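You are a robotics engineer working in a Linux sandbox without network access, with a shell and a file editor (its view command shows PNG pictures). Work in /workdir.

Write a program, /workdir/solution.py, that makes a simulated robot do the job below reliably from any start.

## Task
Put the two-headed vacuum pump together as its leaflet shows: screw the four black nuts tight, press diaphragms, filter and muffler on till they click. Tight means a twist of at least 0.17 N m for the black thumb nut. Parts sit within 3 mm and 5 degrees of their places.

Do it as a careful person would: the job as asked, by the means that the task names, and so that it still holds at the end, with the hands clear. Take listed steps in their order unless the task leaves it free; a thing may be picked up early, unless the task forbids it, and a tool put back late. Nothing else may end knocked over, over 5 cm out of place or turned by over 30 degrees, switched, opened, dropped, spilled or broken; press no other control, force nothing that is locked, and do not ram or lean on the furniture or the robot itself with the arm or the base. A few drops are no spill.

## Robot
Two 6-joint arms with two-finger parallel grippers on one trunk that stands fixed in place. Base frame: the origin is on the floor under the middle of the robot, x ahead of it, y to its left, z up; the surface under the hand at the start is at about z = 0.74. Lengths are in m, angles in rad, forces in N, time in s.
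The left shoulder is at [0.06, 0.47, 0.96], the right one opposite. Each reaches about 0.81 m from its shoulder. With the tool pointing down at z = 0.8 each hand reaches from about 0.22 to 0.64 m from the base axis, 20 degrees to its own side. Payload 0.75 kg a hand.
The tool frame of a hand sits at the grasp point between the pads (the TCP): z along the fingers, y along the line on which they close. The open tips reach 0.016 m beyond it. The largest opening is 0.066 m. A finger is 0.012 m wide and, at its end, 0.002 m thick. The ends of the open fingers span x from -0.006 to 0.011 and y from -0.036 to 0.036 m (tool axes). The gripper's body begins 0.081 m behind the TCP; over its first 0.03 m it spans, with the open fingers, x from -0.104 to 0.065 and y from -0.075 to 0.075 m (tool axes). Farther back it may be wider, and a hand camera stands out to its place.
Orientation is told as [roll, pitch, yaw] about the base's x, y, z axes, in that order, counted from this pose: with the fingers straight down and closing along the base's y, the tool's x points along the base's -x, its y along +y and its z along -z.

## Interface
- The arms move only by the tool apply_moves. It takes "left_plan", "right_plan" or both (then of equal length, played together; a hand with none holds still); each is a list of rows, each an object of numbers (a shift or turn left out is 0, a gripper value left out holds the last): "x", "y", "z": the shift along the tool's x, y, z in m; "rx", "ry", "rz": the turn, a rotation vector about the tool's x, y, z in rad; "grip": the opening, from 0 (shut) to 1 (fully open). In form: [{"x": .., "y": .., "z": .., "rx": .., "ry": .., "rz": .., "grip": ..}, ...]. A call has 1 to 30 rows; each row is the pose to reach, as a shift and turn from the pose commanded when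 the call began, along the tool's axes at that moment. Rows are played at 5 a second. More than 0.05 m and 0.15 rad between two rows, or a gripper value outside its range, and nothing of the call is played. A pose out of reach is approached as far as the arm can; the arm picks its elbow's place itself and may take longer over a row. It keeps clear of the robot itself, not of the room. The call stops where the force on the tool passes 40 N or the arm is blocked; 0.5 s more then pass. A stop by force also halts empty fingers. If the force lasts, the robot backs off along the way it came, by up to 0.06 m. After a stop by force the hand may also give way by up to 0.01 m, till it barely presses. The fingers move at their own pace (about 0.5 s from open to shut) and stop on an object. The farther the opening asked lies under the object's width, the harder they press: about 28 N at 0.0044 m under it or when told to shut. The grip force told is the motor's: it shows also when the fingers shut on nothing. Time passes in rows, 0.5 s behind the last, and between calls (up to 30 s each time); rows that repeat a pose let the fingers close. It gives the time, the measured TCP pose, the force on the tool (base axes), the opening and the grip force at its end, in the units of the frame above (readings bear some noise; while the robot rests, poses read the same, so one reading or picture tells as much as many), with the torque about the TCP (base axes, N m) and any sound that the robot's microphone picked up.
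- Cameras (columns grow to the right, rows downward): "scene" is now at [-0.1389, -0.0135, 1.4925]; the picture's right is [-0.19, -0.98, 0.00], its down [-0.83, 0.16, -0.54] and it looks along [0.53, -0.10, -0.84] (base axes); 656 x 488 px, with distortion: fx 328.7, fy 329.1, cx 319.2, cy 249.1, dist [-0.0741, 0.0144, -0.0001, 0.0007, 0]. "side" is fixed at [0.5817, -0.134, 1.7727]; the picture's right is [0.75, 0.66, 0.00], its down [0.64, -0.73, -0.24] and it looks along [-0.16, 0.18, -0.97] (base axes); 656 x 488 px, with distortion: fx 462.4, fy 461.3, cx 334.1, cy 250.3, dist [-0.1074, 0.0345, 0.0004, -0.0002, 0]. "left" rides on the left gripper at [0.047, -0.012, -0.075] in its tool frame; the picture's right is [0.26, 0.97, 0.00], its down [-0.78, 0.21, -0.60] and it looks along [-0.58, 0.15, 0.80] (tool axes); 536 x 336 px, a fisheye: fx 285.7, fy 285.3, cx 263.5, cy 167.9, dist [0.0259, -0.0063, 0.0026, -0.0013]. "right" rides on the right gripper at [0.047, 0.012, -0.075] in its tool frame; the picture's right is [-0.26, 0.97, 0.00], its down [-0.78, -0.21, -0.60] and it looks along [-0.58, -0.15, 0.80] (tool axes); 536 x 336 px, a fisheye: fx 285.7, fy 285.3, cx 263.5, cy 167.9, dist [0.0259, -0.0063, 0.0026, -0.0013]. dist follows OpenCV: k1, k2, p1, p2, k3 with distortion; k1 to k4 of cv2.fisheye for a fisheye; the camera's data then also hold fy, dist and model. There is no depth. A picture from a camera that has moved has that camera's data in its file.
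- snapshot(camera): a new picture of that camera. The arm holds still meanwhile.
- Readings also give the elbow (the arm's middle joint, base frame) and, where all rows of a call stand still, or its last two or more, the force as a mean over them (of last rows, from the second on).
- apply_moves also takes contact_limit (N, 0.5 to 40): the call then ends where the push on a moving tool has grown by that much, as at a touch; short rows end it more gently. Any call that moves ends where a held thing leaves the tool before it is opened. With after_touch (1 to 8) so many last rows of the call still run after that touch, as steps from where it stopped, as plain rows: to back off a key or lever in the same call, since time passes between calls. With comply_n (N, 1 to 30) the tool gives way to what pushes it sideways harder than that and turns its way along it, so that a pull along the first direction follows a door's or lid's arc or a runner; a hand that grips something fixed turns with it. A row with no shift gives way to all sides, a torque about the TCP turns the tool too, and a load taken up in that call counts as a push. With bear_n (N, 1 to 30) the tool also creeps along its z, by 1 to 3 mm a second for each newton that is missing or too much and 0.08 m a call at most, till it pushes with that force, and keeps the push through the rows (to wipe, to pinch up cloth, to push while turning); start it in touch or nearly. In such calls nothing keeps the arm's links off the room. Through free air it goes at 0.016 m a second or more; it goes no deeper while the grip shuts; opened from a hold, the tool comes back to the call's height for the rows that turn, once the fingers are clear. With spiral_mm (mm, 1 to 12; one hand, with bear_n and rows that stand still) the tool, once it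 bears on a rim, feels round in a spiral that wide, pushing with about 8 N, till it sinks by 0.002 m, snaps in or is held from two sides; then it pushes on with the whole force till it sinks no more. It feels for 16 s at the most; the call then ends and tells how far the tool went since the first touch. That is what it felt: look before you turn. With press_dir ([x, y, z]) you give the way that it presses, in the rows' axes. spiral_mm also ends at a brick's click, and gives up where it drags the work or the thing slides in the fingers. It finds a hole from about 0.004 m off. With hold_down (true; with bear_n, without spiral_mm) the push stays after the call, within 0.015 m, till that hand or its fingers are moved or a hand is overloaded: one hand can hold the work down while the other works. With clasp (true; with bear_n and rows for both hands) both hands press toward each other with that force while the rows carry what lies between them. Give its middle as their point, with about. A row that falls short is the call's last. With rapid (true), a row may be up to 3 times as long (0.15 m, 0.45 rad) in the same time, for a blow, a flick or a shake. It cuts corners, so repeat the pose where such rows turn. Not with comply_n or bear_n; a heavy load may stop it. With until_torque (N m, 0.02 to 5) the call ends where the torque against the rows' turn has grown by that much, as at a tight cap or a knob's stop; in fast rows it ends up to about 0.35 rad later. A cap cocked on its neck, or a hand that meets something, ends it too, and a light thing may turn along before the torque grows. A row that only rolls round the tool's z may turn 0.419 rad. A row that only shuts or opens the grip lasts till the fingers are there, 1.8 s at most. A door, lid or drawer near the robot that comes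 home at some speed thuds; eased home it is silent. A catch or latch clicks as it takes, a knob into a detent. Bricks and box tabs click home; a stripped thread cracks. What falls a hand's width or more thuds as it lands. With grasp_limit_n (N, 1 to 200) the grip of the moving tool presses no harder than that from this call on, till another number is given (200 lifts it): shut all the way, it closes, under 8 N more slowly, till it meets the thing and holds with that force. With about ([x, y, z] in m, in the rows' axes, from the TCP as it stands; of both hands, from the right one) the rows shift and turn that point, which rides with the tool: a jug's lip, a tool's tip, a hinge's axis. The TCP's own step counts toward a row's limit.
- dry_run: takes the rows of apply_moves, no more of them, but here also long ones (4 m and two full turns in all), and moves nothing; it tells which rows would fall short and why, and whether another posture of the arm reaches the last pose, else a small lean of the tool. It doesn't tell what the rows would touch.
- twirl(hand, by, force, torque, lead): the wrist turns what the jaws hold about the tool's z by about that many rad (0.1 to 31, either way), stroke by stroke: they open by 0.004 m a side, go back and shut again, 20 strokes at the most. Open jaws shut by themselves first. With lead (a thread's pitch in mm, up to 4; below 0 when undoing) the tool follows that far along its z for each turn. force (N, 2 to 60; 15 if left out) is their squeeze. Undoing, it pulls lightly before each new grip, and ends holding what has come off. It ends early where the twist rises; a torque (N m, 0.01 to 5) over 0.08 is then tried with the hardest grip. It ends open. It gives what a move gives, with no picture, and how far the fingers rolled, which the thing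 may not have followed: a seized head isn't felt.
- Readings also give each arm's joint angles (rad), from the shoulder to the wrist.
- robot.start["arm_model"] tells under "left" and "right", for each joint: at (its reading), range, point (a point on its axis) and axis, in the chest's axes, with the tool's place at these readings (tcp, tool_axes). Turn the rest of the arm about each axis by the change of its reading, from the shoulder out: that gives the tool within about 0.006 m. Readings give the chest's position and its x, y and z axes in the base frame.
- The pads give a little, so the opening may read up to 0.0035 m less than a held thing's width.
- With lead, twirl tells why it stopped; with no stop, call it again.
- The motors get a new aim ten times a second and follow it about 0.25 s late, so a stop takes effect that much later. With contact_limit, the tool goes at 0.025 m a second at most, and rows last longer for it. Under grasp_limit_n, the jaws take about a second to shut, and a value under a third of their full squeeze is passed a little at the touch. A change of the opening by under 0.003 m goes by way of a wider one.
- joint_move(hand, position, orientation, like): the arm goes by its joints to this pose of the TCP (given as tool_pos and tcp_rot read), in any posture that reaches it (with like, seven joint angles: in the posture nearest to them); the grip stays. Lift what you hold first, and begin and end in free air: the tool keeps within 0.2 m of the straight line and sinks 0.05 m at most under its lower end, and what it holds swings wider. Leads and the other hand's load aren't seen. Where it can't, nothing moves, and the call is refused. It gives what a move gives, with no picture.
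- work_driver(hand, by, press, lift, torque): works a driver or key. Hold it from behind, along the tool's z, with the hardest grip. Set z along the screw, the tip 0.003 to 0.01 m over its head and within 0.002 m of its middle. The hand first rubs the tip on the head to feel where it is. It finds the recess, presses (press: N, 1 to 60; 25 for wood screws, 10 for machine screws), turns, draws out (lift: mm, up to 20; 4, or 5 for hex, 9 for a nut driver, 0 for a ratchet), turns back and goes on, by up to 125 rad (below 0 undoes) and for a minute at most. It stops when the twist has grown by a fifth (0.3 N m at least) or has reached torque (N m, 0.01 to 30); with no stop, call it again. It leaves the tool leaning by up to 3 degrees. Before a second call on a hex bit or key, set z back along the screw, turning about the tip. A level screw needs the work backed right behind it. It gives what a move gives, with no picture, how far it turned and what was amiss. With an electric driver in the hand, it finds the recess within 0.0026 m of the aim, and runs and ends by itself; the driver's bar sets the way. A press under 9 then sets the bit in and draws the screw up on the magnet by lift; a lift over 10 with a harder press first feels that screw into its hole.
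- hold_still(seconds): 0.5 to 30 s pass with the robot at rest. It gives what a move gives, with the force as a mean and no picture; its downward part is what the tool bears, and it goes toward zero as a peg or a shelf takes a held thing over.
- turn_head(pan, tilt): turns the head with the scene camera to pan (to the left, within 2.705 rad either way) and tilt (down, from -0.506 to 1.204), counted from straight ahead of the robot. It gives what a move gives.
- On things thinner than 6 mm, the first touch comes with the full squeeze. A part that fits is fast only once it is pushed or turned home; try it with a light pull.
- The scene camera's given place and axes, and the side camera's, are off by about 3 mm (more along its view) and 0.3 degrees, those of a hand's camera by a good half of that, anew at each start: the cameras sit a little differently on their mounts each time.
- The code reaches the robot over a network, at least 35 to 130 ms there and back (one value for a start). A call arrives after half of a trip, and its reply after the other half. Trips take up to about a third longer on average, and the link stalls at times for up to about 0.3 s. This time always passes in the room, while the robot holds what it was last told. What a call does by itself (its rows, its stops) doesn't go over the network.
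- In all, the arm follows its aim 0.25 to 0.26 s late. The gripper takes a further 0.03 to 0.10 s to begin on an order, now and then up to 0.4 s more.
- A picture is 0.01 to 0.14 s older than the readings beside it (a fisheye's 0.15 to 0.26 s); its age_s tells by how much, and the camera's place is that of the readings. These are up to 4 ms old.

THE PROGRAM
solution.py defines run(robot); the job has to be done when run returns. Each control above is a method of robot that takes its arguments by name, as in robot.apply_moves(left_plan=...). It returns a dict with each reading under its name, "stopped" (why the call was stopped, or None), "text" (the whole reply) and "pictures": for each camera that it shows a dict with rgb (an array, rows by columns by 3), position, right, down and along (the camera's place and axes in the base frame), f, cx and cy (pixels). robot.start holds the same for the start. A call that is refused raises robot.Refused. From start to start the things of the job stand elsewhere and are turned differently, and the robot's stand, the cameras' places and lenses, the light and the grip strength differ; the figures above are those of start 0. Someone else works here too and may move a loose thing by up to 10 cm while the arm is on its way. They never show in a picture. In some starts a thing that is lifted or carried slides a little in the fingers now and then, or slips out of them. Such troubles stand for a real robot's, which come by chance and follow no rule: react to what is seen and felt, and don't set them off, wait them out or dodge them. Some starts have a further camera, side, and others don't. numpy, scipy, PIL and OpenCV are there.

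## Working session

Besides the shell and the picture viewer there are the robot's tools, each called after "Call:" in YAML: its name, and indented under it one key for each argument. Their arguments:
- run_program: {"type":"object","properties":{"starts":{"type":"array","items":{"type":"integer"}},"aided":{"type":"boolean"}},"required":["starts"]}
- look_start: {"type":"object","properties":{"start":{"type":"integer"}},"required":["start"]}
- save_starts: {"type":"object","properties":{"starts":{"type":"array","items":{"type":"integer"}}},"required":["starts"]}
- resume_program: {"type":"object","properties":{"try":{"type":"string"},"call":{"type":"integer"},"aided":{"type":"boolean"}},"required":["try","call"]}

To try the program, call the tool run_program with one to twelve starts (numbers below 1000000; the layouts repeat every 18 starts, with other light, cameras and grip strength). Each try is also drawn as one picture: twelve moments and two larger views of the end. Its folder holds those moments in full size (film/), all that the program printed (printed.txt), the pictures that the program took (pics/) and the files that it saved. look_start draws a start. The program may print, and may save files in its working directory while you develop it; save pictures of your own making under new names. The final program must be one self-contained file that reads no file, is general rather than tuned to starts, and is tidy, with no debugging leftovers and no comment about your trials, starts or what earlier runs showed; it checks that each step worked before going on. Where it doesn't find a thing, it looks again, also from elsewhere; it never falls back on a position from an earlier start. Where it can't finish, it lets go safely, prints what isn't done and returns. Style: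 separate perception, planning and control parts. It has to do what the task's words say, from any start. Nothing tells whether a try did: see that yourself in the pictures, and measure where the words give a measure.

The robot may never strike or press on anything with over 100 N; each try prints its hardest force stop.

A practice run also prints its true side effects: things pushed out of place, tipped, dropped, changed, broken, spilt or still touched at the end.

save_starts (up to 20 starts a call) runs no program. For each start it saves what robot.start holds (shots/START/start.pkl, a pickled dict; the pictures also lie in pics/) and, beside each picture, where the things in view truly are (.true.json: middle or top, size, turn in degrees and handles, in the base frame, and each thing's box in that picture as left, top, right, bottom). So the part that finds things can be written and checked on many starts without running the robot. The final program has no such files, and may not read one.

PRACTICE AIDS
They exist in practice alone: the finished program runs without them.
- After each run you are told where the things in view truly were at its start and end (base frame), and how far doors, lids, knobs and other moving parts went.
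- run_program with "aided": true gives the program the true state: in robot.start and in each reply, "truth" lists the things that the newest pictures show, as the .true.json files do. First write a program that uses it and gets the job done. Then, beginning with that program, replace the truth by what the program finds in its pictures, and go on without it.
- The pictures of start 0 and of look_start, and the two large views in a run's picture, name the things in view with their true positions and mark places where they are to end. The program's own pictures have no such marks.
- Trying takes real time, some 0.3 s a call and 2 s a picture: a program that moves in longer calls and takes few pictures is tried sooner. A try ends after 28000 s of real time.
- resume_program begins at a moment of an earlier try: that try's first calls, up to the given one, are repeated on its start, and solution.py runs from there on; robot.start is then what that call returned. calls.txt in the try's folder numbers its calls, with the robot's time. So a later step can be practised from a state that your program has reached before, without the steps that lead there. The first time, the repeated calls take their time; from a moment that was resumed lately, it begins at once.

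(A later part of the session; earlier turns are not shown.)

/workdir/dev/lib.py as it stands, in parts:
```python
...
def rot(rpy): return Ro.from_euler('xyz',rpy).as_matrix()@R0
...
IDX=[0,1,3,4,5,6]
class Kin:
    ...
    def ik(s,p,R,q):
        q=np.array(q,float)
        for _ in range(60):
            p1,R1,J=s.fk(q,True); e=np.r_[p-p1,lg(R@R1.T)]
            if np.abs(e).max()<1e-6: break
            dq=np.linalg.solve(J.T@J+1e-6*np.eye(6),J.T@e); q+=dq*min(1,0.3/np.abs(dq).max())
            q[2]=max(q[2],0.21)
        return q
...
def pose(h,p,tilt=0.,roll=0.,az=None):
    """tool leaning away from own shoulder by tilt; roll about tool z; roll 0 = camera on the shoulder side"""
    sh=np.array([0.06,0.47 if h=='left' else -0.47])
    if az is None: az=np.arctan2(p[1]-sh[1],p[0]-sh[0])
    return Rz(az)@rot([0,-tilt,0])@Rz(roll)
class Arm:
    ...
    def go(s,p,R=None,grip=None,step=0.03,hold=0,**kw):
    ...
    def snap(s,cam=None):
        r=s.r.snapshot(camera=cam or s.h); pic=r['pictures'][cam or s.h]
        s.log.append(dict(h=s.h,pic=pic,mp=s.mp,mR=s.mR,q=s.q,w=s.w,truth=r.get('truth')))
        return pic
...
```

Call:
run_program:
  starts: [0]
  aided: true

```text
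start 0: the program ran to its end; ended at 74 s after 69 calls; force stops 0; side effects: none; picture: runs/003_start0/film.png
truly, at the start (base frame, m): valve plate middle [0.576, 0.18, 0.745], turned -80.0 degrees; blue pump head middle [0.501, -0.281, 0.752], turned -69.0 degrees; valve plate middle [0.539, -0.185, 0.745], turned -87.0 degrees; red pump head middle [0.451, 0.224, 0.752], turned -92.0 degrees; link pipe middle [0.443, -0.018, 0.753], turned -90.0 degrees; pump diaphragm middle [0.668, 0.145, 0.747], turned -90.0 degrees; black thumb nut middle [0.367, 0.07, 0.747], turned -114.0 degrees; black thumb nut middle [0.449, 0.145, 0.747], turned -57.0 degrees; pump diaphragm middle [0.662, -0.094, 0.747], turned -116.0 degrees; black thumb nut middle [0.361, -0.104, 0.747], turned -77.0 degrees; black thumb nut middle [0.425, -0.155, 0.747], turned -90.0 degrees; inlet filter middle [0.649, -0.21, 0.76], turned -104.0 degrees; exhaust muffler middle [0.664, 0.228, 0.755], turned -58.0 degrees; pump drive middle [0.54, -0.025, 0.79], turned -90.0 degrees
truly, at the end (base frame, m): valve plate middle [0.576, 0.18, 0.745], turned -80.0 degrees; blue pump head middle [0.501, -0.281, 0.752], turned -69.0 degrees; valve plate middle [0.539, -0.185, 0.745], turned -87.0 degrees; red pump head middle [0.451, 0.224, 0.752], turned -92.0 degrees; link pipe middle [0.443, -0.018, 0.753], turned -90.0 degrees; pump diaphragm middle [0.668, 0.145, 0.747], turned -90.0 degrees; black thumb nut middle [0.367, 0.07, 0.747], turned -114.0 degrees; black thumb nut middle [0.449, 0.145, 0.747], turned -57.0 degrees; pump diaphragm middle [0.662, -0.094, 0.747], turned -116.0 degrees; black thumb nut middle [0.361, -0.104, 0.747], turned -77.0 degrees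; black thumb nut middle [0.425, -0.155, 0.747], turned -90.0 degrees; inlet filter middle [0.649, -0.21, 0.76], turned -104.0 degrees; exhaust muffler middle [0.664, 0.228, 0.755], turned -58.0 degrees; pump drive middle [0.54, -0.025, 0.79], turned -90.0 degrees; cup stem middle [0.56, -0.445, 0.769], turned 90.0 degrees; cup stem middle [0.6, -0.445, 0.769], turned 90.0 degrees
 -1.  -7.2] w 0.0661 None 40.2 []
left cmd [0.29 0.33 1.  ] err mm [ 3.  -2.6 -2.1] deg [-0.3 -0.  -0.3] F [ 9.2 -6.   1. ] w 0.0661 None 43.5 []
left cmd [0.3  0.33 1.  ] err mm [-1.7  1.2  1.6] deg [-0.5 -0.2  0. ] F [-9.   4.1 -3.7] w 0.0661 None 44.6 []
right cmd [ 0.49 -0.28  0.88] err mm [-3.3  1.   4.7] deg [ 0.8 -0.1 -0.3] F [-13.9  -6.   -0.4] w 0.066 None 47.0 []
right cmd [ 0.5  -0.28  0.85] err mm [-2.9  1.4  3.9] deg [ 0.7  0.3 -0. ] F [-14.   -5.1   2.1] w 0.066 None 48.4 []
right cmd [ 0.535 -0.27   0.81 ] err mm [-2.3  3.5  4.4] deg [0.7 0.  0.3] F [-16.5  -6.9   1.2] w 0.066 None 49.9 []
right cmd [ 0.525 -0.27   0.88 ] err mm [ -4.3  -1.5 -19.2] deg [-0.1  2.1  0.1] F [ 0.3 -0.1 -7.9] w 0.066 None 51.1 []
right cmd [ 0.54  -0.185  0.88 ] err mm [-0.5 -1.5  4.2] deg [ 0.8  0.  -0.2] F [-19.7 -12.   -1.1] w 0.066 None 52.3 []
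right cmd [ 0.55  -0.185  0.82 ] err mm [-0.3  3.1  6.6] deg [ 0.8 -0.  -0.1] F [-5.4 -2.3  3.7] w 0.066 None 53.9 []
right cmd [ 0.54  -0.185  0.88 ] err mm [ -3.1  -2.8 -21.8] deg [-0.6  2.3 -0. ] F [ 1.4  0.2 -7.7] w 0.066 None 55.2 []
right cmd [ 0.645 -0.2    0.88 ] err mm [-3.8  0.7  3.7] deg [0.3 0.7 0.1] F [-24.4 -10.8  -1. ] w 0.066 None 56.6 []
right cmd [ 0.655 -0.2    0.84 ] err mm [-3.3  2.9  3. ] deg [ 0.4  0.6 -0.2] F [-26.1 -10.9   0.8] w 0.066 None 58.0 []
right cmd [ 0.645 -0.2    0.88 ] err mm [ -1.2  -0.4 -22.8] deg [-0.1  2.  -0.2] F [29.4 12.1 -3.4] w 0.066 None 59.1 []
right cmd [ 0.54 -0.1   0.89] err mm [ -0.2  -1.5 -19.6] deg [-0.6  1.5 -0. ] F [22.7 16.6 -3. ] w 0.066 None 60.7 []
right cmd [ 0.55 -0.1   0.89] err mm [-2.1  0.7  2. ] deg [0.4 0.1 0.1] F [-18.2 -13.8  -2.7] w 0.066 None 61.9 []
right cmd [ 0.56 -0.09  0.88] err mm [-0.2  0.1 -2.8] deg [ 0.2  0.7 -0.4] F [10.7  8.4  1.6] w 0.066 None 64.2 []
right cmd [ 0.52 -0.05  0.89] err mm [-0.5 -0.8  5.1] deg [ 0.8 -0.1 -0.3] F [-21.1 -19.3  -2. ] w 0.066 None 65.7 []
right cmd [ 0.44 -0.06  0.88] err mm [ -1.2  -1.  -16.3] deg [-1.   1.1 -0. ] F [16.4 18.2 -2.2] w 0.066 None 67.0 []
right cmd [ 0.45 -0.06  0.82] err mm [-0.2  3.1  8.4] deg [ 0.6 -0.5  0.1] F [-2.7 -1.3  4.5] w 0.066 None 68.6 []
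right cmd [ 0.44 -0.06  0.88] err mm [ -2.5  -4.2 -20.7] deg [-1.4  1.5  0.1] F [ 0.6  0.2 -7.7] w 0.066 None 69.9 []
right cmd [ 0.42 -0.15  0.88] err mm [ -1.7   0.2 -11.4] deg [-0.8  1.3  0.5] F [15.6 12.9 -2.3] w 0.066 None 71.9 []
right cmd [ 0.43 -0.15  0.8 ] err mm [1.6 4.  8.5] deg [ 0.8 -0.5  0.1] F [-0.4  0.9  5.5] w 0.066 None 73.5 []
```

```bash
cd /workdir; grep -n -A6 "dry\|fall" runs/003_start0/printed.txt | head -20; grep skip runs/003_start0/printed.txt; cat > dev/sheet.py <<'EOF'
import sys,glob,cv2,numpy as np
def sheet(ims,out,cols=3,scale=1.0,labels=None):
    ims=[cv2.resize(i,None,fx=scale,fy=scale,interpolation=cv2.INTER_CUBIC if scale>=1 else cv2.INTER_AREA) for i in ims]
    h=max(i.shape[0] for i in ims);w=max(i.shape[1] for i in ims)
    ims=[cv2.copyMakeBorder(i,0,h-i.shape[0],0,w-i.shape[1],cv2.BORDER_CONSTANT) for i in ims]
    if labels:
        for i,l in zip(ims,labels): cv2.putText(i,str(l),(4,16),0,0.55,(0,255,255),1,cv2.LINE_AA)
    while len(ims)%cols: ims.append(np.zeros_like(ims[0]))
    cv2.imwrite(out,np.vstack([np.hstack(ims[i:i+cols]) for i in range(0,len(ims),cols)]))
if __name__=='__main__':
    cols=int(sys.argv[1]);scale=float(sys.argv[2]);fs=sys.argv[3:]
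    ims=[cv2.imread(f) for f in fs]
    ims=[np.ascontiguousarray(i[::-1,::-1]) if i.shape[0]==336 else i for i in ims]
    sheet(ims,'/workdir/dev/out/a.png',cols,scale,[f.split('/')[-1][:-4] for f in fs])
EOF
python3 dev/sheet.py 3 1.2 $(ls runs/003_start0/pics/*left.png | tail -n +2); cp dev/out/a.png dev/out/b.png;  python3 dev/sheet.py 3 1.2 $(ls runs/003_start0/pics/*right.png | tail -n +2)
```

```text
3:left hand would fall short: row 1 (row 1: the arm is stretched; short by 0.119 m and 0.0 rad; no clear posture reaches the last pose from here)
4-left cmd [0.45  0.245 0.88 ] err mm [-3.2  0.1  3.6] deg [-0.4 -0.1  0.1] F [-11.1   5.6   0.9] w 0.0661 None 6.7 []
5-left cmd [0.46  0.245 0.84 ] err mm [-0.9 -1.1  3.7] deg [-0.4 -0.2  0.1] F [-8.8  4.   2.2] w 0.0661 None 8.1 []
6-left cmd [0.5   0.225 0.81 ] err mm [-0.7 -2.2  3.7] deg [-0.6 -0.3 -0.2] F [-14.6   7.9   1.2] w 0.0661 None 9.6 []
7-left cmd [0.49  0.225 0.88 ] err mm [ -2.7   1.3 -16.7] deg [ 0.5  1.7 -0.1] F [ 0.3 -1.  -7.7] w 0.0661 None 10.9 []
8-left cmd [0.57 0.19 0.88] err mm [-2.  -1.5  2.8] deg [-0.3 -0.  -0.1] F [-20.6  11.7  -1.5] w 0.0661 None 12.1 []
9-left cmd [0.58 0.19 0.82] err mm [-1.3 -2.8  3.5] deg [-0.3  0.1  0.1] F [-14.    7.1   3.4] w 0.0661 None 13.7 []
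```

View /workdir/dev/out/b.png

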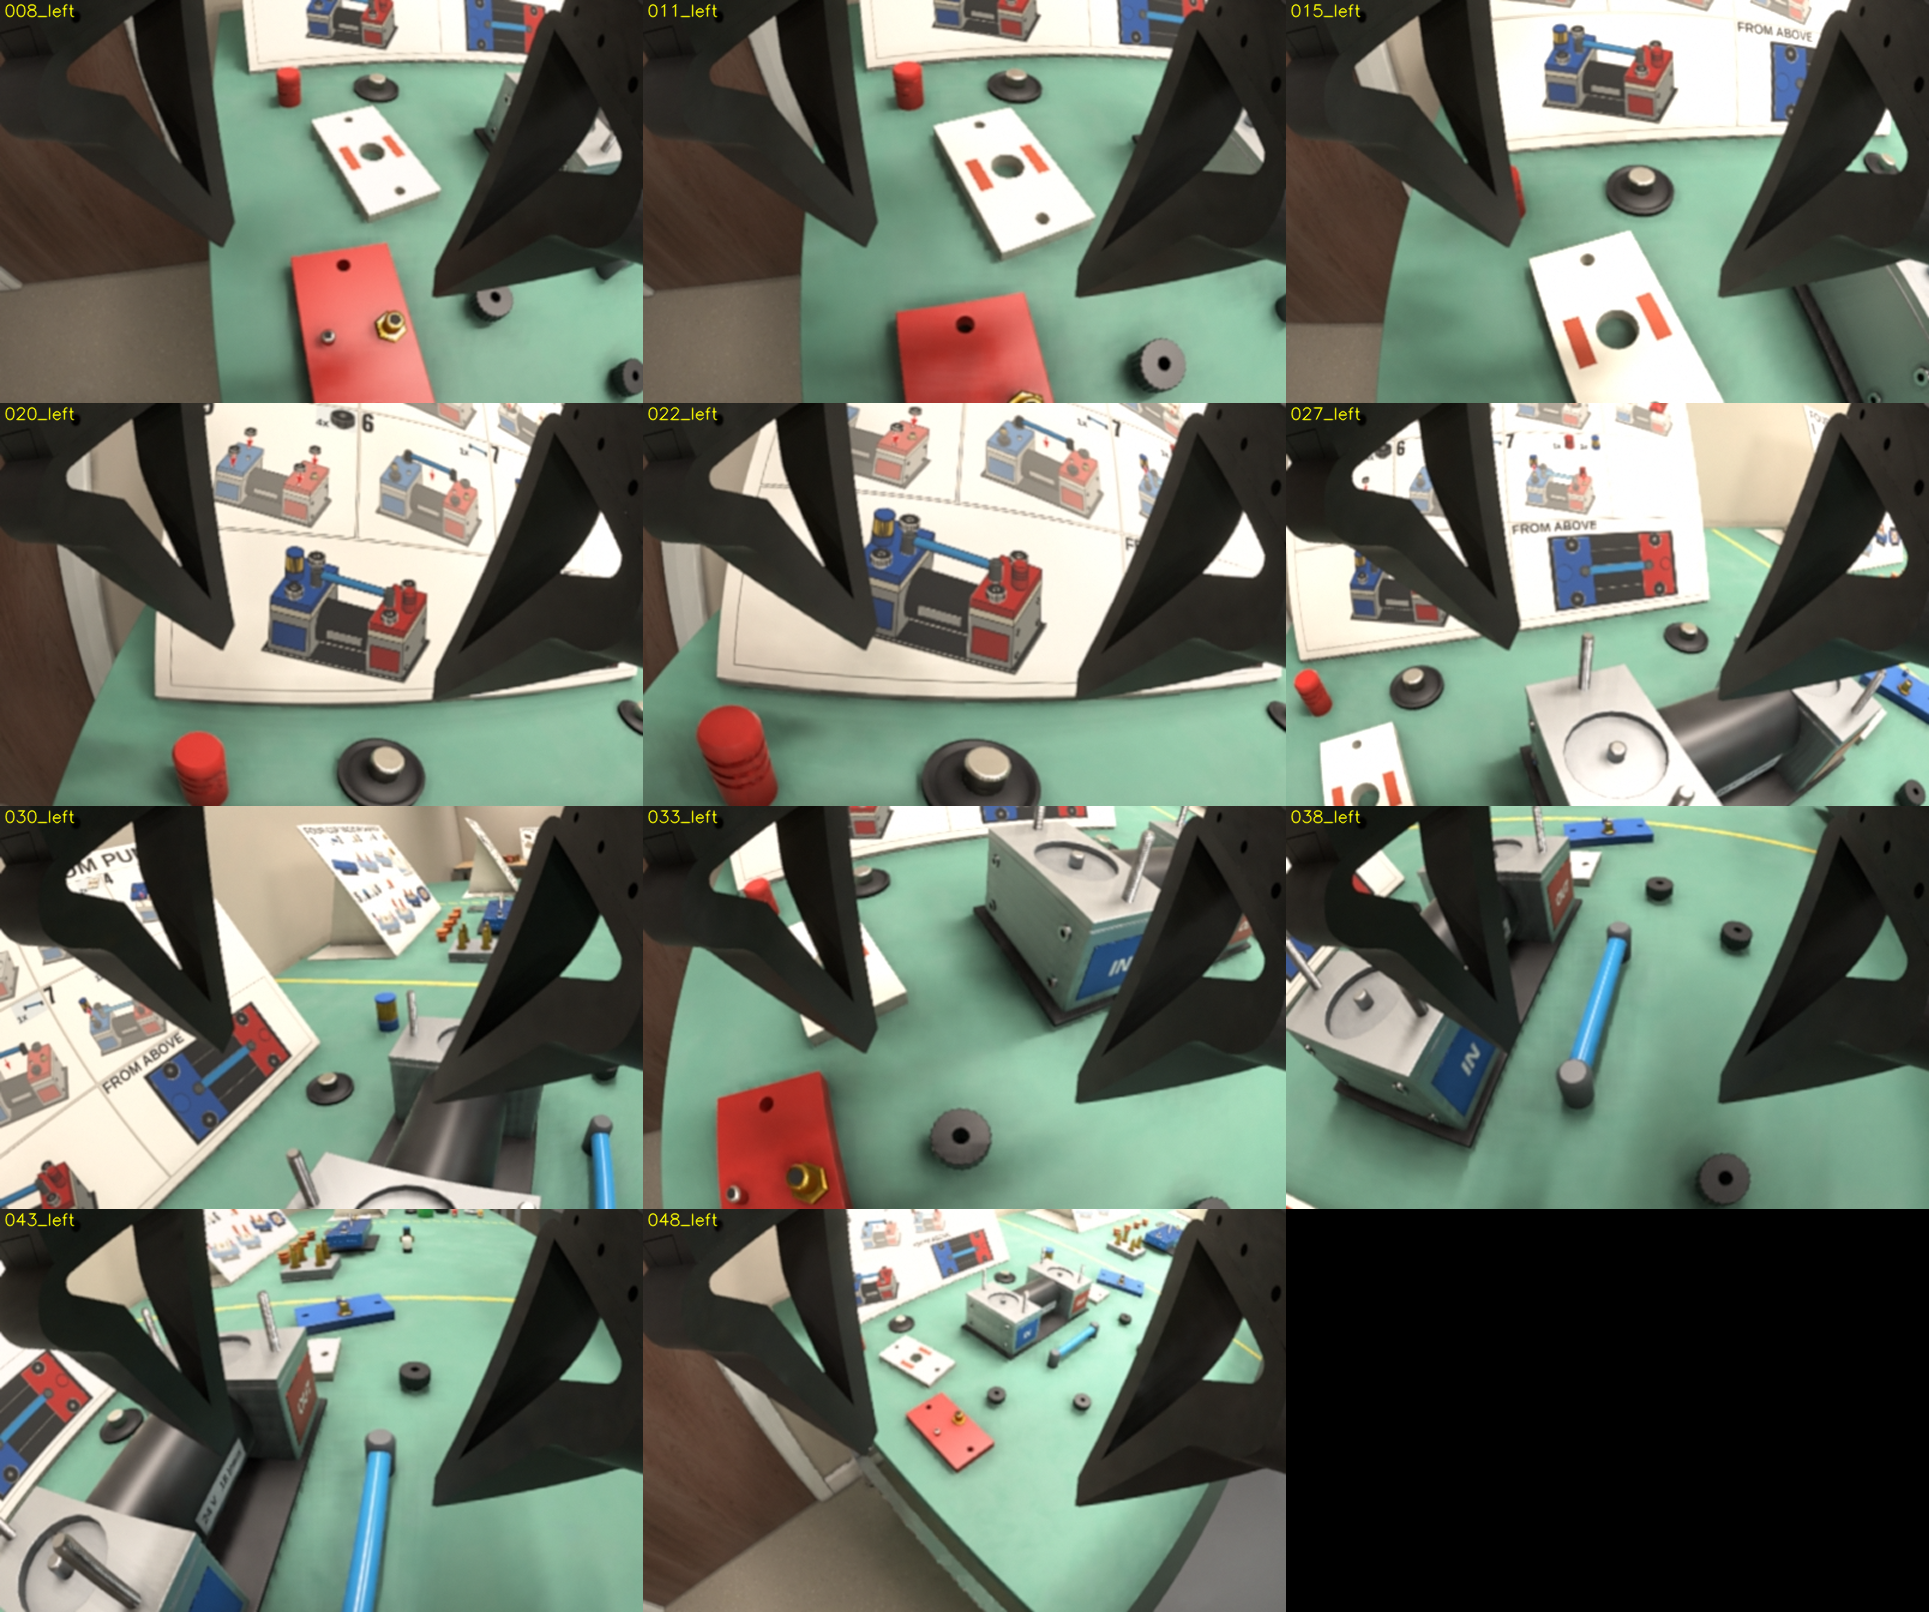

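View /workdir/dev/out/a.png

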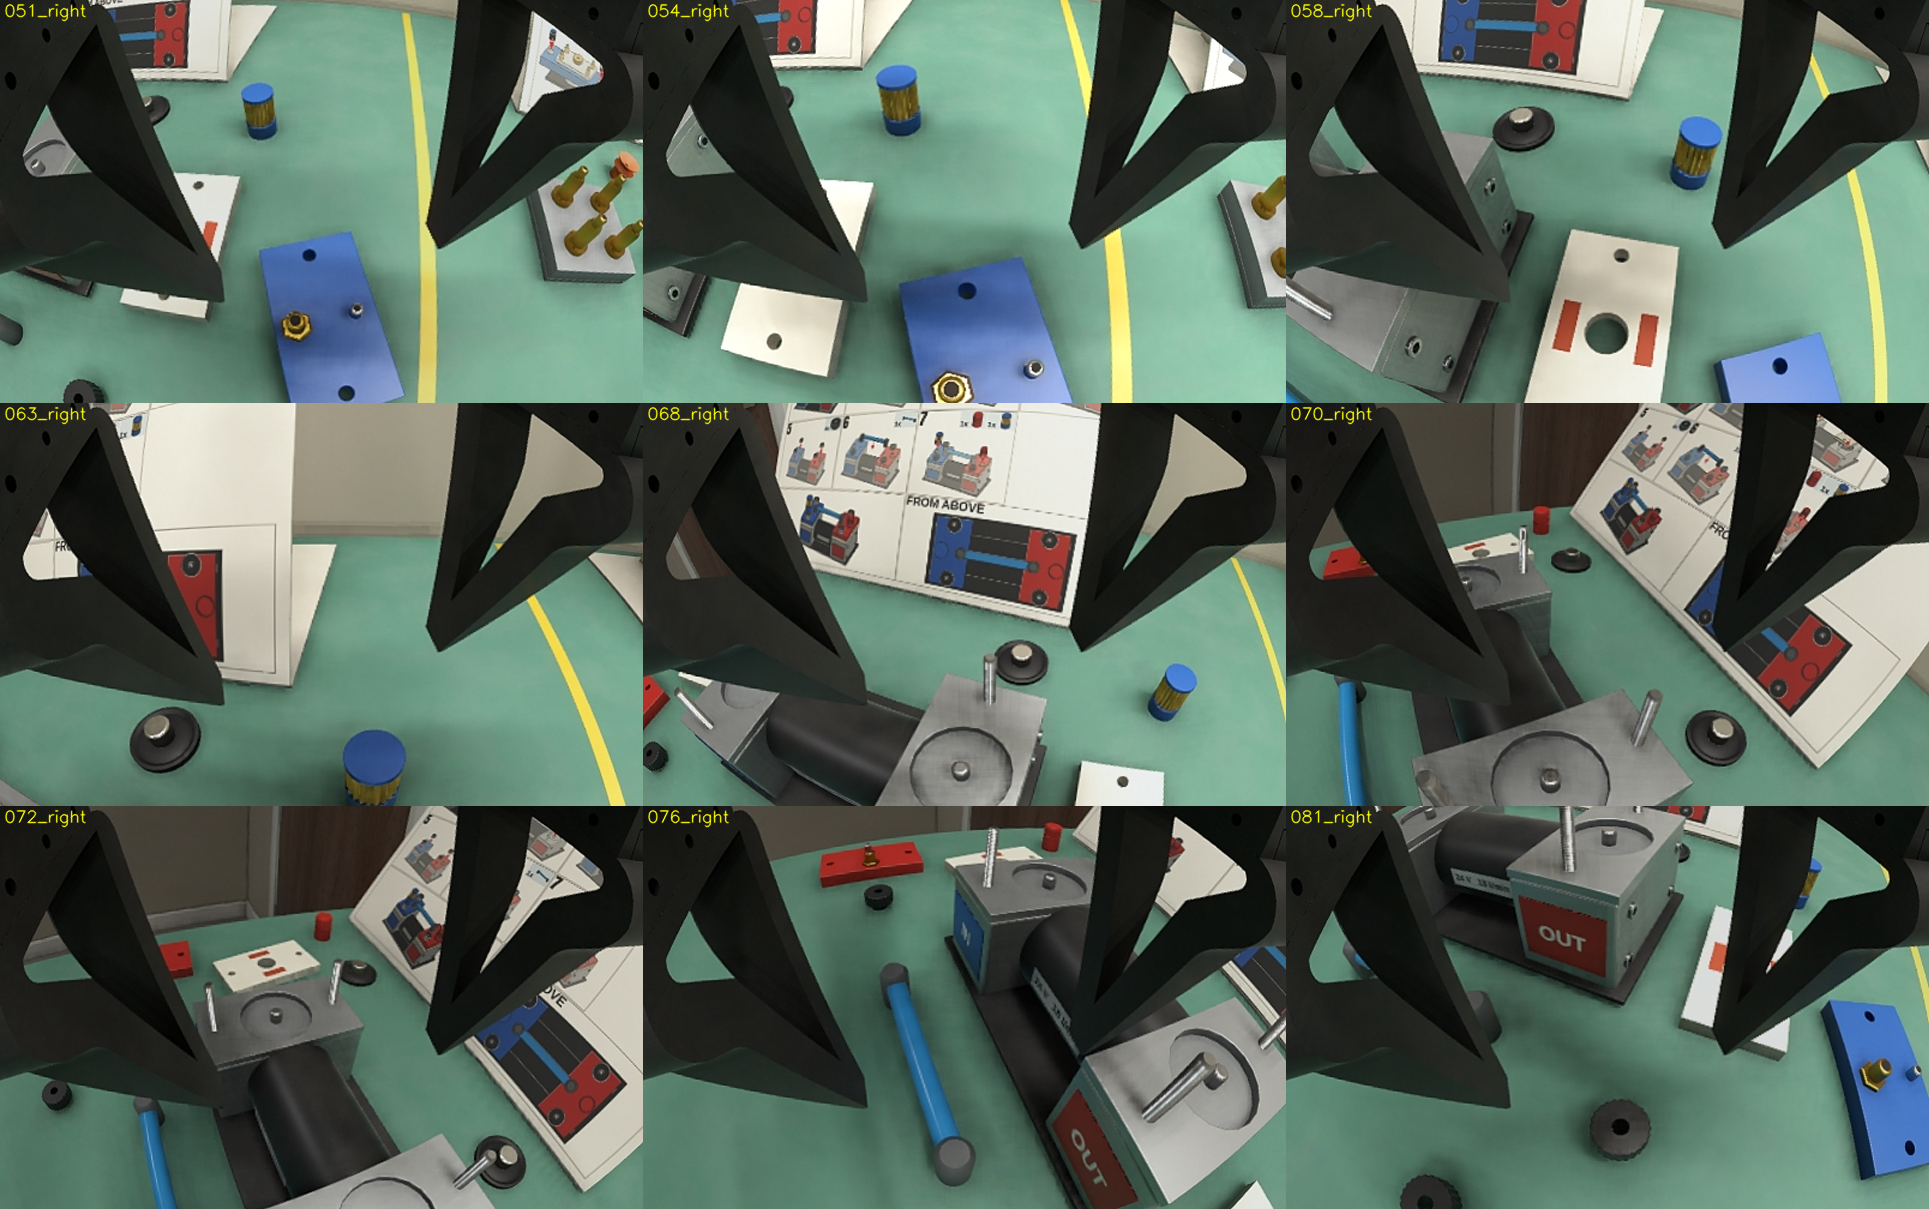

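```bash
cd /workdir; cat > dev/an1.py <<'EOF'
import sys; sys.path.insert(0,'/workdir/dev')
from lib import *
st=pickle.load(open('/workdir/shots/0/start.pkl','rb'))
log=pickle.load(open(sys.argv[1]+'/log.pkl','rb'))
K={h:Kin(st,h) for h in('left','right')}
last={}
for e in log:
    if 'rd' not in e: continue
    h=e['h'];rd=e['rd'];q=np.array(rd[h+'_joint angles'])[IDX]
    qc=K[h].ik(e['p'],e['R'],q)
    dq=q-last.get(h,q); last[h]=q
    print(h[0],'q',q.round(2),'dq',dq.round(2),'lag mrad',((qc-q)*1e3).round(0), 'M',rd[h+'_wrist_torque'])
EOF
python3 dev/an1.py runs/003_start0
```

```text
r q [ 0.53 -0.23  2.03  0.01  1.35  0.53] dq [0. 0. 0. 0. 0. 0.] lag mrad [ -0. -10.   4.  -9.   4.  -1.] M [0.1, -0.31, -0.02]
l q [ 0.53 -0.23  2.03  0.    1.35  0.52] dq [0. 0. 0. 0. 0. 0.] lag mrad [ -1. -13.   7.  -3.  -1.   5.] M [0.18, 0.19, 0.03]
l q [0.52 0.41 1.6  0.   1.13 0.01] dq [-0.    0.65 -0.43  0.   -0.22 -0.51] lag mrad [ -2.  15. -12.  -5.   1.  -2.] M [0.24, 0.25, 0.0]
l q [ 0.51  0.51  1.59  0.01  1.04 -0.  ] dq [-0.01  0.09 -0.01  0.   -0.09 -0.01] lag mrad [-1. 11. -4. -7. -1.  1.] M [0.17, 0.2, -0.01]
l q [ 0.51  0.69  1.36  0.01  1.08 -0.  ] dq [-0.    0.18 -0.22  0.    0.04 -0.  ] lag mrad [-2.  9. -4. -7.  2.  4.] M [-0.11, -0.3, 0.0]
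l q [0.52 0.6  1.34 0.01 1.23 0.  ] dq [ 0.01 -0.09 -0.02  0.    0.15  0.01] lag mrad [  3. -33.  -2.  -7.   5.   7.] M [-0.14, -0.23, -0.01]
l q [0.5  0.83 0.86 0.   1.35 0.  ] dq [-0.01  0.23 -0.49 -0.    0.12  0.  ] lag mrad [ -2.  11. -10.  -6.   3.   3.] M [-0.13, -0.16, -0.03]
l q [0.5  0.94 0.85 0.   1.25 0.  ] dq [-0.01  0.11 -0.01  0.   -0.1  -0.  ] lag mrad [-3.  4.  5. -5. -8. -4.] M [0.16, 0.26, 0.02]
l q [0.5  0.88 0.85 0.   1.35 0.  ] dq [ 0.   -0.06  0.    0.    0.1   0.  ] lag mrad [  1. -38.  -1.  -6.   5.   3.] M [-0.16, -0.23, 0.0]
l q [0.44 0.88 0.83 0.   0.99 0.  ] dq [-0.06  0.   -0.02 -0.   -0.36  0.  ] lag mrad [ -1.  -1.   7.  -6. -16.   3.] M [0.11, 0.16, -0.02]
l q [ 0.44  0.98  0.81  0.    0.9  -0.  ] dq [-0.01  0.1  -0.02  0.   -0.08 -0.01] lag mrad [-2.  2. -0. -3. -7.  1.] M [0.23, 0.29, 0.0]
l q [ 0.46  1.09  0.72  0.01  0.79 -0.  ] dq [ 0.03  0.11 -0.1   0.01 -0.12  0.  ] lag mrad [  3.  -1.  14.  -9. -20.   1.] M [0.22, 0.25, -0.02]
l q [0.47 0.99 0.73 0.01 0.91 0.  ] dq [ 0.01 -0.1   0.02 -0.    0.12  0.  ] lag mrad [  4. -50.  23. -12. -11.   6.] M [-0.19, -0.21, 0.02]
l q [ 0.72  0.86  0.93 -0.    1.03  0.01] dq [ 0.24 -0.14  0.2  -0.01  0.13  0.01] lag mrad [  3. -37.   3.   0.   9.   2.] M [-0.11, -0.25, -0.04]
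l q [ 0.71  0.86  0.87 -0.    1.07  0.  ] dq [-0.01  0.   -0.06  0.    0.04 -0.01] lag mrad [ -2.   1. -11.   2.   6.  -4.] M [-0.14, -0.26, -0.01]
l q [ 0.71  0.87  0.86  0.    0.91 -0.7 ] dq [ 0.    0.02 -0.01  0.   -0.16 -0.7 ] lag mrad [  0.   0.  14.  -1. -10.  -2.] M [0.21, 0.27, 0.0]
l q [ 0.7   0.65  1.25 -0.    1.26  0.  ] dq [-0.01 -0.22  0.4  -0.    0.35  0.7 ] lag mrad [ -3. -34.  11.   5.   1.   7.] M [-0.16, -0.28, -0.05]
l q [ 0.69  0.75  1.28 -0.    1.1  -0.  ] dq [-0.01  0.1   0.03  0.   -0.16 -0.01] lag mrad [-4.  8. 11.  2. -7.  1.] M [0.28, 0.23, -0.01]
l q [0.69 0.65 1.27 0.   1.26 0.  ] dq [ 0.   -0.1  -0.02  0.    0.16  0.01] lag mrad [  4. -34.  -3.  -0.   5.   7.] M [-0.13, -0.25, -0.04]
l q [ 0.86  0.73  1.05 -0.    1.36 -0.78] dq [ 0.17  0.08 -0.22 -0.    0.1  -0.79] lag mrad [ 2.  8. -7.  1.  5. -5.] M [-0.27, -0.11, 0.05]
l q [ 0.85  0.82  1.07 -0.    1.24 -0.8 ] dq [-0.01  0.09  0.02  0.   -0.12 -0.02] lag mrad [-3. 11.  5.  1. -1. -3.] M [0.21, 0.28, 0.03]
l q [ 0.86  0.78  1.05 -0.    1.36 -0.79] dq [ 0.01 -0.05 -0.02 -0.    0.12  0.01] lag mrad [  2. -39.  -5.   2.   3.   2.] M [-0.24, -0.13, 0.04]
l q [ 0.89  0.81  0.92 -0.01  1.17 -0.78] dq [ 0.03  0.03 -0.13 -0.01 -0.19  0.01] lag mrad [  0.   6.  -1.   6. -11.  -2.] M [0.26, 0.15, 0.0]
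l q [ 0.88  0.91  0.93 -0.01  1.05 -0.8 ] dq [-0.01  0.1   0.01  0.   -0.12 -0.01] lag mrad [ -3.   1.  18.   6. -13.  -4.] M [0.32, 0.13, 0.03]
l q [ 0.89  0.86  0.92 -0.01  1.16 -0.79] dq [ 0.01 -0.05 -0.01  0.    0.11  0.01] lag mrad [  2. -46.   6.   3.  -4.   1.] M [-0.23, -0.11, -0.02]
l q [ 0.55 -0.26  2.06  0.    1.34 -0.49] dq [-0.34 -1.12  1.14  0.01  0.18  0.3 ] lag mrad [  1. -13.   5.  -3.  10.   5.] M [-0.09, -0.25, 0.06]
l q [ 0.52 -0.26  2.04  0.    1.35 -0.51] dq [-0.02  0.   -0.02  0.    0.01 -0.02] lag mrad [ 6. 12. -5. -5.  1.  7.] M [0.0, -0.17, 0.0]
r q [0.42 0.47 1.5  0.01 1.17 0.01] dq [-0.11  0.7  -0.53  0.01 -0.18 -0.52] lag mrad [  1.  19. -16. -14.   3.   1.] M [0.06, -0.28, -0.03]
r q [ 0.41  0.55  1.48  0.01  1.12 -0.01] dq [-0.01  0.08 -0.02  0.   -0.05 -0.01] lag mrad [  1.  11.  -8. -14.  -5.   6.] M [-0.19, 0.24, 0.01]
r q [ 0.4   0.73  1.3   0.01  1.12 -0.01] dq [-0.01  0.18 -0.18  0.   -0.   -0.  ] lag mrad [ -2.  13.  -9. -14.   1.   8.] M [0.11, -0.05, 0.03]
r q [ 0.4   0.64  1.28  0.01  1.25 -0.  ] dq [ 0.   -0.08 -0.01  0.    0.14  0.01] lag mrad [  5. -32. -10. -14.   7.   9.] M [0.15, -0.21, -0.02]
r q [0.53 0.81 0.89 0.01 1.43 0.  ] dq [ 0.13  0.17 -0.39 -0.    0.18  0.  ] lag mrad [  5.  16. -15. -12.   5.   5.] M [0.01, -0.22, 0.02]
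r q [ 0.53  0.92  0.88  0.01  1.34 -0.  ] dq [-0.    0.11 -0.01  0.   -0.1  -0.  ] lag mrad [  0.   8.   7. -12.  -8.   1.] M [-0.25, 0.21, 0.01]
r q [0.53 0.86 0.88 0.01 1.44 0.  ] dq [ 0.   -0.06 -0.    0.    0.1   0.  ] lag mrad [  5. -38.  -1. -12.   0.   8.] M [0.04, -0.25, 0.03]
r q [0.43 0.92 0.72 0.01 1.16 0.  ] dq [-0.1   0.06 -0.16 -0.   -0.28  0.  ] lag mrad [  0.  11.  -5. -12. -15.   2.] M [-0.09, 0.28, 0.04]
r q [0.43 1.02 0.68 0.01 1.11 0.  ] dq [-0.    0.09 -0.04  0.   -0.05  0.  ] lag mrad [ -3.   8.  -3.  -9. -11.  -6.] M [-0.18, 0.28, -0.02]
r q [0.43 0.98 0.7  0.01 1.15 0.01] dq [ 0.   -0.04  0.02  0.    0.04  0.  ] lag mrad [  4. -45.  17. -12.  -4.   0.] M [0.14, -0.25, 0.02]
r q [0.65 0.85 0.88 0.01 1.19 0.  ] dq [ 0.22 -0.13  0.19 -0.    0.04 -0.  ] lag mrad [  5. -35.   3. -10.   5.   8.] M [0.16, -0.23, 0.03]
r q [0.65 0.85 0.82 0.01 1.22 0.  ] dq [-0.01 -0.   -0.06  0.    0.04 -0.  ] lag mrad [ -1.  12. -15.  -7.   6.  -1.] M [0.11, -0.31, 0.0]
r q [ 0.65  0.85  0.88  0.01  1.07 -0.7 ] dq [ 0.    0.    0.06  0.   -0.16 -0.7 ] lag mrad [ 2. -8.  7. -8. -5. -4.] M [-0.27, 0.22, -0.03]
r q [ 0.74  0.89  0.72  0.01  1.26 -0.7 ] dq [ 0.09  0.04 -0.16  0.    0.2  -0.  ] lag mrad [  2.  21. -23.  -8.  13.  -2.] M [0.22, -0.15, 0.05]
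r q [ 0.82  0.77  1.04  0.    1.26 -0.69] dq [ 0.09 -0.12  0.32 -0.01 -0.01  0.01] lag mrad [  0. -30.   1.  -2.   2.   1.] M [-0.23, 0.18, 0.09]
r q [ 0.81  0.82  1.06  0.    1.14 -0.7 ] dq [-0.01  0.06  0.02  0.   -0.12 -0.01] lag mrad [-2. 12.  4. -1. -3. -2.] M [-0.27, 0.16, 0.0]
r q [ 0.82  0.77  1.06  0.    1.25 -0.69] dq [ 0.01 -0.06 -0.01  0.    0.11  0.01] lag mrad [  2. -30. -14.  -2.   8.   4.] M [0.15, -0.22, 0.08]
r q [0.73 0.56 1.41 0.   1.2  0.  ] dq [-0.09 -0.21  0.35  0.   -0.05  0.69] lag mrad [ -1. -28.   7.  -5.  -5.  10.] M [-0.24, 0.23, 0.06]
r q [ 0.72  0.66  1.44  0.    1.02 -0.  ] dq [-0.01  0.11  0.03  0.   -0.18 -0.  ] lag mrad [-3. 13.  7. -5. -6.  1.] M [-0.28, 0.24, 0.04]
```

```bash
cd /workdir; cat > solution.py <<'EOF'
import sys; sys.path.insert(0,'/workdir/dev')
from lib import *
def run(robot):
    log=[]
    L=Arm(robot,'left',log);Rr=Arm(robot,'right',log)
    Rr.go([0.30,-0.33,1.0],rot([0,0,0]))
    p=np.array([0.62,0.13,0.93]); L.go(p,pose('left',p,0.9,0))
    for g in (1,0.75,0.5,0.25,0):
        L.go(L.p,grip=g,hold=4); L.snap()
    L.go([0.3,0.33,1.0],rot([0,0,0]),grip=1)
    p=np.array([0.66,-0.08,0.93]); Rr.go(p,pose('right',p,0.95,-0.3))
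    for g in (1,0.75,0.5,0.25,0):
        Rr.go(Rr.p,grip=g,hold=4); Rr.snap()
    A=Rr
    p=np.array([0.56,-0.095,0.93]); A.go(p,pose('right',p,0.45,0),grip=1)
    A.go(p-[0,0,0.02])
    print('STEPS')
    u=np.array([0.5,0.375,0]);u/=np.linalg.norm(u); v=np.array([-u[1],u[0],0]); z=np.array([0,0,1.])
    def step(d,n):
        for i in range(n):
            m0=A.mp.copy();q0=A.q.copy();A.verbose=False
            A.go(A.p+d); dm=(A.mp-m0)*1e3
            qc=A.k.ik(A.p,A.R,A.q)
            print('d',np.round([d@u*1e3,d@v*1e3,d[2]*1e3],1),'moved',np.round([dm@u,dm@v,dm[2]],1),'dq',((A.q-q0)*1e3).round(0),'lag',((qc-A.q)*1e3).round(0),'F',np.round([A.f@u,A.f@v,A.f[2]],1))
    step(-z*0.002,4);step(z*0,2);step(z*0.004,9);step(z*0,1);step(-z*0.004,9)
    step(v*0.001,7);step(-v*0.001,7)
    step(u*0.001,7);step(-u*0.001,9);step(u*0.001,7)
    r=robot.hold_still(seconds=3);print(r['right_tool_pos'],A.mp)
    pickle.dump(log,open('log.pkl','wb'))
EOF
```

```text
(no output)
```

Call:
run_program:
  starts: [0]

```text
start 0: the program ran to its end; ended at 86 s after 89 calls; force stops 0; side effects: none; picture: runs/004_start0/film.png
truly, at the start (base frame, m): valve plate middle [0.576, 0.18, 0.745], turned -80.0 degrees; blue pump head middle [0.501, -0.281, 0.752], turned -69.0 degrees; valve plate middle [0.539, -0.185, 0.745], turned -87.0 degrees; red pump head middle [0.451, 0.224, 0.752], turned -92.0 degrees; link pipe middle [0.443, -0.018, 0.753], turned -90.0 degrees; pump diaphragm middle [0.668, 0.145, 0.747], turned -90.0 degrees; black thumb nut middle [0.367, 0.07, 0.747], turned -114.0 degrees; black thumb nut middle [0.449, 0.145, 0.747], turned -57.0 degrees; pump diaphragm middle [0.662, -0.094, 0.747], turned -116.0 degrees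; black thumb nut middle [0.361, -0.104, 0.747], turned -77.0 degrees; black thumb nut middle [0.425, -0.155, 0.747], turned -90.0 degrees; inlet filter middle [0.649, -0.21, 0.76], turned -104.0 degrees; exhaust muffler middle [0.664, 0.228, 0.755], turned -58.0 degrees; pump drive middle [0.54, -0.025, 0.79], turned -90.0 degrees
truly, at the end (base frame, m): valve plate middle [0.576, 0.18, 0.745], turned -80.0 degrees; blue pump head middle [0.501, -0.281, 0.752], turned -69.0 degrees; valve plate middle [0.539, -0.185, 0.745], turned -87.0 degrees; red pump head middle [0.451, 0.224, 0.752], turned -92.0 degrees; link pipe middle [0.443, -0.018, 0.753], turned -90.0 degrees; pump diaphragm middle [0.668, 0.145, 0.747], turned -90.0 degrees; black thumb nut middle [0.367, 0.07, 0.747], turned -114.0 degrees; black thumb nut middle [0.449, 0.145, 0.747], turned -57.0 degrees; pump diaphragm middle [0.662, -0.094, 0.747], turned -116.0 degrees; black thumb nut middle [0.361, -0.104, 0.747], turned -77.0 degrees; black thumb nut middle [0.425, -0.155, 0.747], turned -90.0 degrees; inlet filter middle [0.649, -0.21, 0.76], turned -104.0 degrees; exhaust muffler middle [0.664, 0.228, 0.755], turned -58.0 degrees; pump drive middle [0.54, -0.025, 0.79], turned -90.0 degrees; vacuum pump leaflet middle [0.81, 0.049, 0.873], turned -91.0 degrees; cup stem middle [0.56, -0.445, 0.769], turned 90.0 degrees
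ved [1.5 0.1 2.9] dq [ 0.  0. -7.  0.  3.  0.] lag [  2.  13. -14. -10.   4.   6.] F [-21.8   0.1  -0.8]
d [ 1. -0.  0.] moved [1.4 0.2 2. ] dq [  0.   3. -12.   0.   7.   0.] lag [  2.  14. -10. -10.   0.   6.] F [-24.    0.2  -2. ]
d [ 1. -0.  0.] moved [ 0.7 -0.4 -0.1] dq [ 0.  4. -7.  0.  3.  0.] lag [  2.  15. -11. -10.   1.   6.] F [-23.1  -0.3  -1.3]
d [ 1. -0.  0.] moved [0.7 0.1 0.2] dq [ 0.  3. -7.  0.  2.  0.] lag [  2.  16. -13. -10.   3.   6.] F [-23.6   0.2  -0.5]
d [-1.  0. -0.] moved [ 0.1 -0.1  0. ] dq [0. 0. 0. 0. 0. 0.] lag [  2.  12.  -4. -10.  -1.   6.] F [-19.9   0.6  -0.9]
d [-1.  0. -0.] moved [ 0.1 -0.1  0. ] dq [0. 0. 0. 0. 2. 0.] lag [  2.   7.   4. -10.  -7.   6.] F [ 2.8 -0.4  3.7]
d [-1.  0. -0.] moved [-0.4 -0.1 -1.6] dq [ 0.  0.  3.  0. -2.  0.] lag [  2.   3.   9. -10.  -8.   6.] F [ 8.2 -0.1  4.1]
d [-1.  0. -0.] moved [-1.7  0.  -3.8] dq [ 0.  2. 11.  0. -7.  0.] lag [  2.  -3.   6. -10.  -5.   7.] F [10.6  0.6  3.4]
d [-1.  0. -0.] moved [-0.8 -0.  -2.2] dq [ 0.  0.  5.  0. -3.  0.] lag [  2.  -8.   9. -10.  -6.   7.] F [12.1  0.2  2.7]
d [-1.  0. -0.] moved [-1.4  0.1 -2.7] dq [ 0.  0.  8.  0. -4.  0.] lag [  2. -12.   9. -10.  -5.   7.] F [14.9 -0.4  2.3]
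d [-1.  0. -0.] moved [-1.  -0.4 -2.3] dq [ 0.  0.  7.  0. -1.  0.] lag [  2. -16.  10. -10.  -8.   7.] F [16.4  0.4  1.3]
d [-1.  0. -0.] moved [-1.7  0.1 -3.4] dq [ 0.  0. 11.  0. -6.  0.] lag [  2. -20.   6. -10.  -5.   7.] F [19.2  1.3  0.7]
d [-1.  0. -0.] moved [-1.2  0.  -1.8] dq [ 0. -2.  5.  0. -1.  0.] lag [  2. -23.   9. -10.  -8.   7.] F [20.8  0.7 -1.1]
d [ 1. -0.  0.] moved [-0.1 -0.1  0. ] dq [0. 0. 0. 2. 0. 0.] lag [  2. -18.   1. -12.  -4.   7.] F [19.7  0.4 -0.6]
d [ 1. -0.  0.] moved [0.  0.  0.2] dq [0. 0. 2. 0. 0. 0.] lag [  2. -14.  -8. -12.  -1.   7.] F [-4.7  0.2 -4.6]
d [ 1. -0.  0.] moved [ 1.2 -0.1  2.1] dq [ 0.  0. -5.  0.  0.  0.] lag [  2. -10. -11. -12.   3.   7.] F [-10.1   0.4  -4.9]
d [ 1. -0.  0.] moved [1.5 0.3 3.1] dq [  0.   0. -11.   0.   5.   0.] lag [  2.  -6.  -8. -12.   1.   7.] F [-13.    0.2  -4. ]
d [ 1. -0.  0.] moved [ 1.3 -0.2  2.7] dq [ 0.  0. -7.  0.  3.  0.] lag [  2.  -1.  -9. -12.   2.   7.] F [-16.5   0.9  -3.1]
d [ 1. -0.  0.] moved [1.6 0.2 3.5] dq [  0.   0. -10.   0.   4.   0.] lag [  2.   3.  -7. -12.   2.   6.] F [-18.9   0.4  -2. ]
d [ 1. -0.  0.] moved [ 1.2 -0.4  2.7] dq [ 0.  0. -9.  0.  5.  0.] lag [  2.   7.  -6. -12.   0.   6.] F [-21.1  -0.   -2.8]
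[0.5631, -0.0921, 0.9047] [ 0.5628 -0.0924  0.9042]
```

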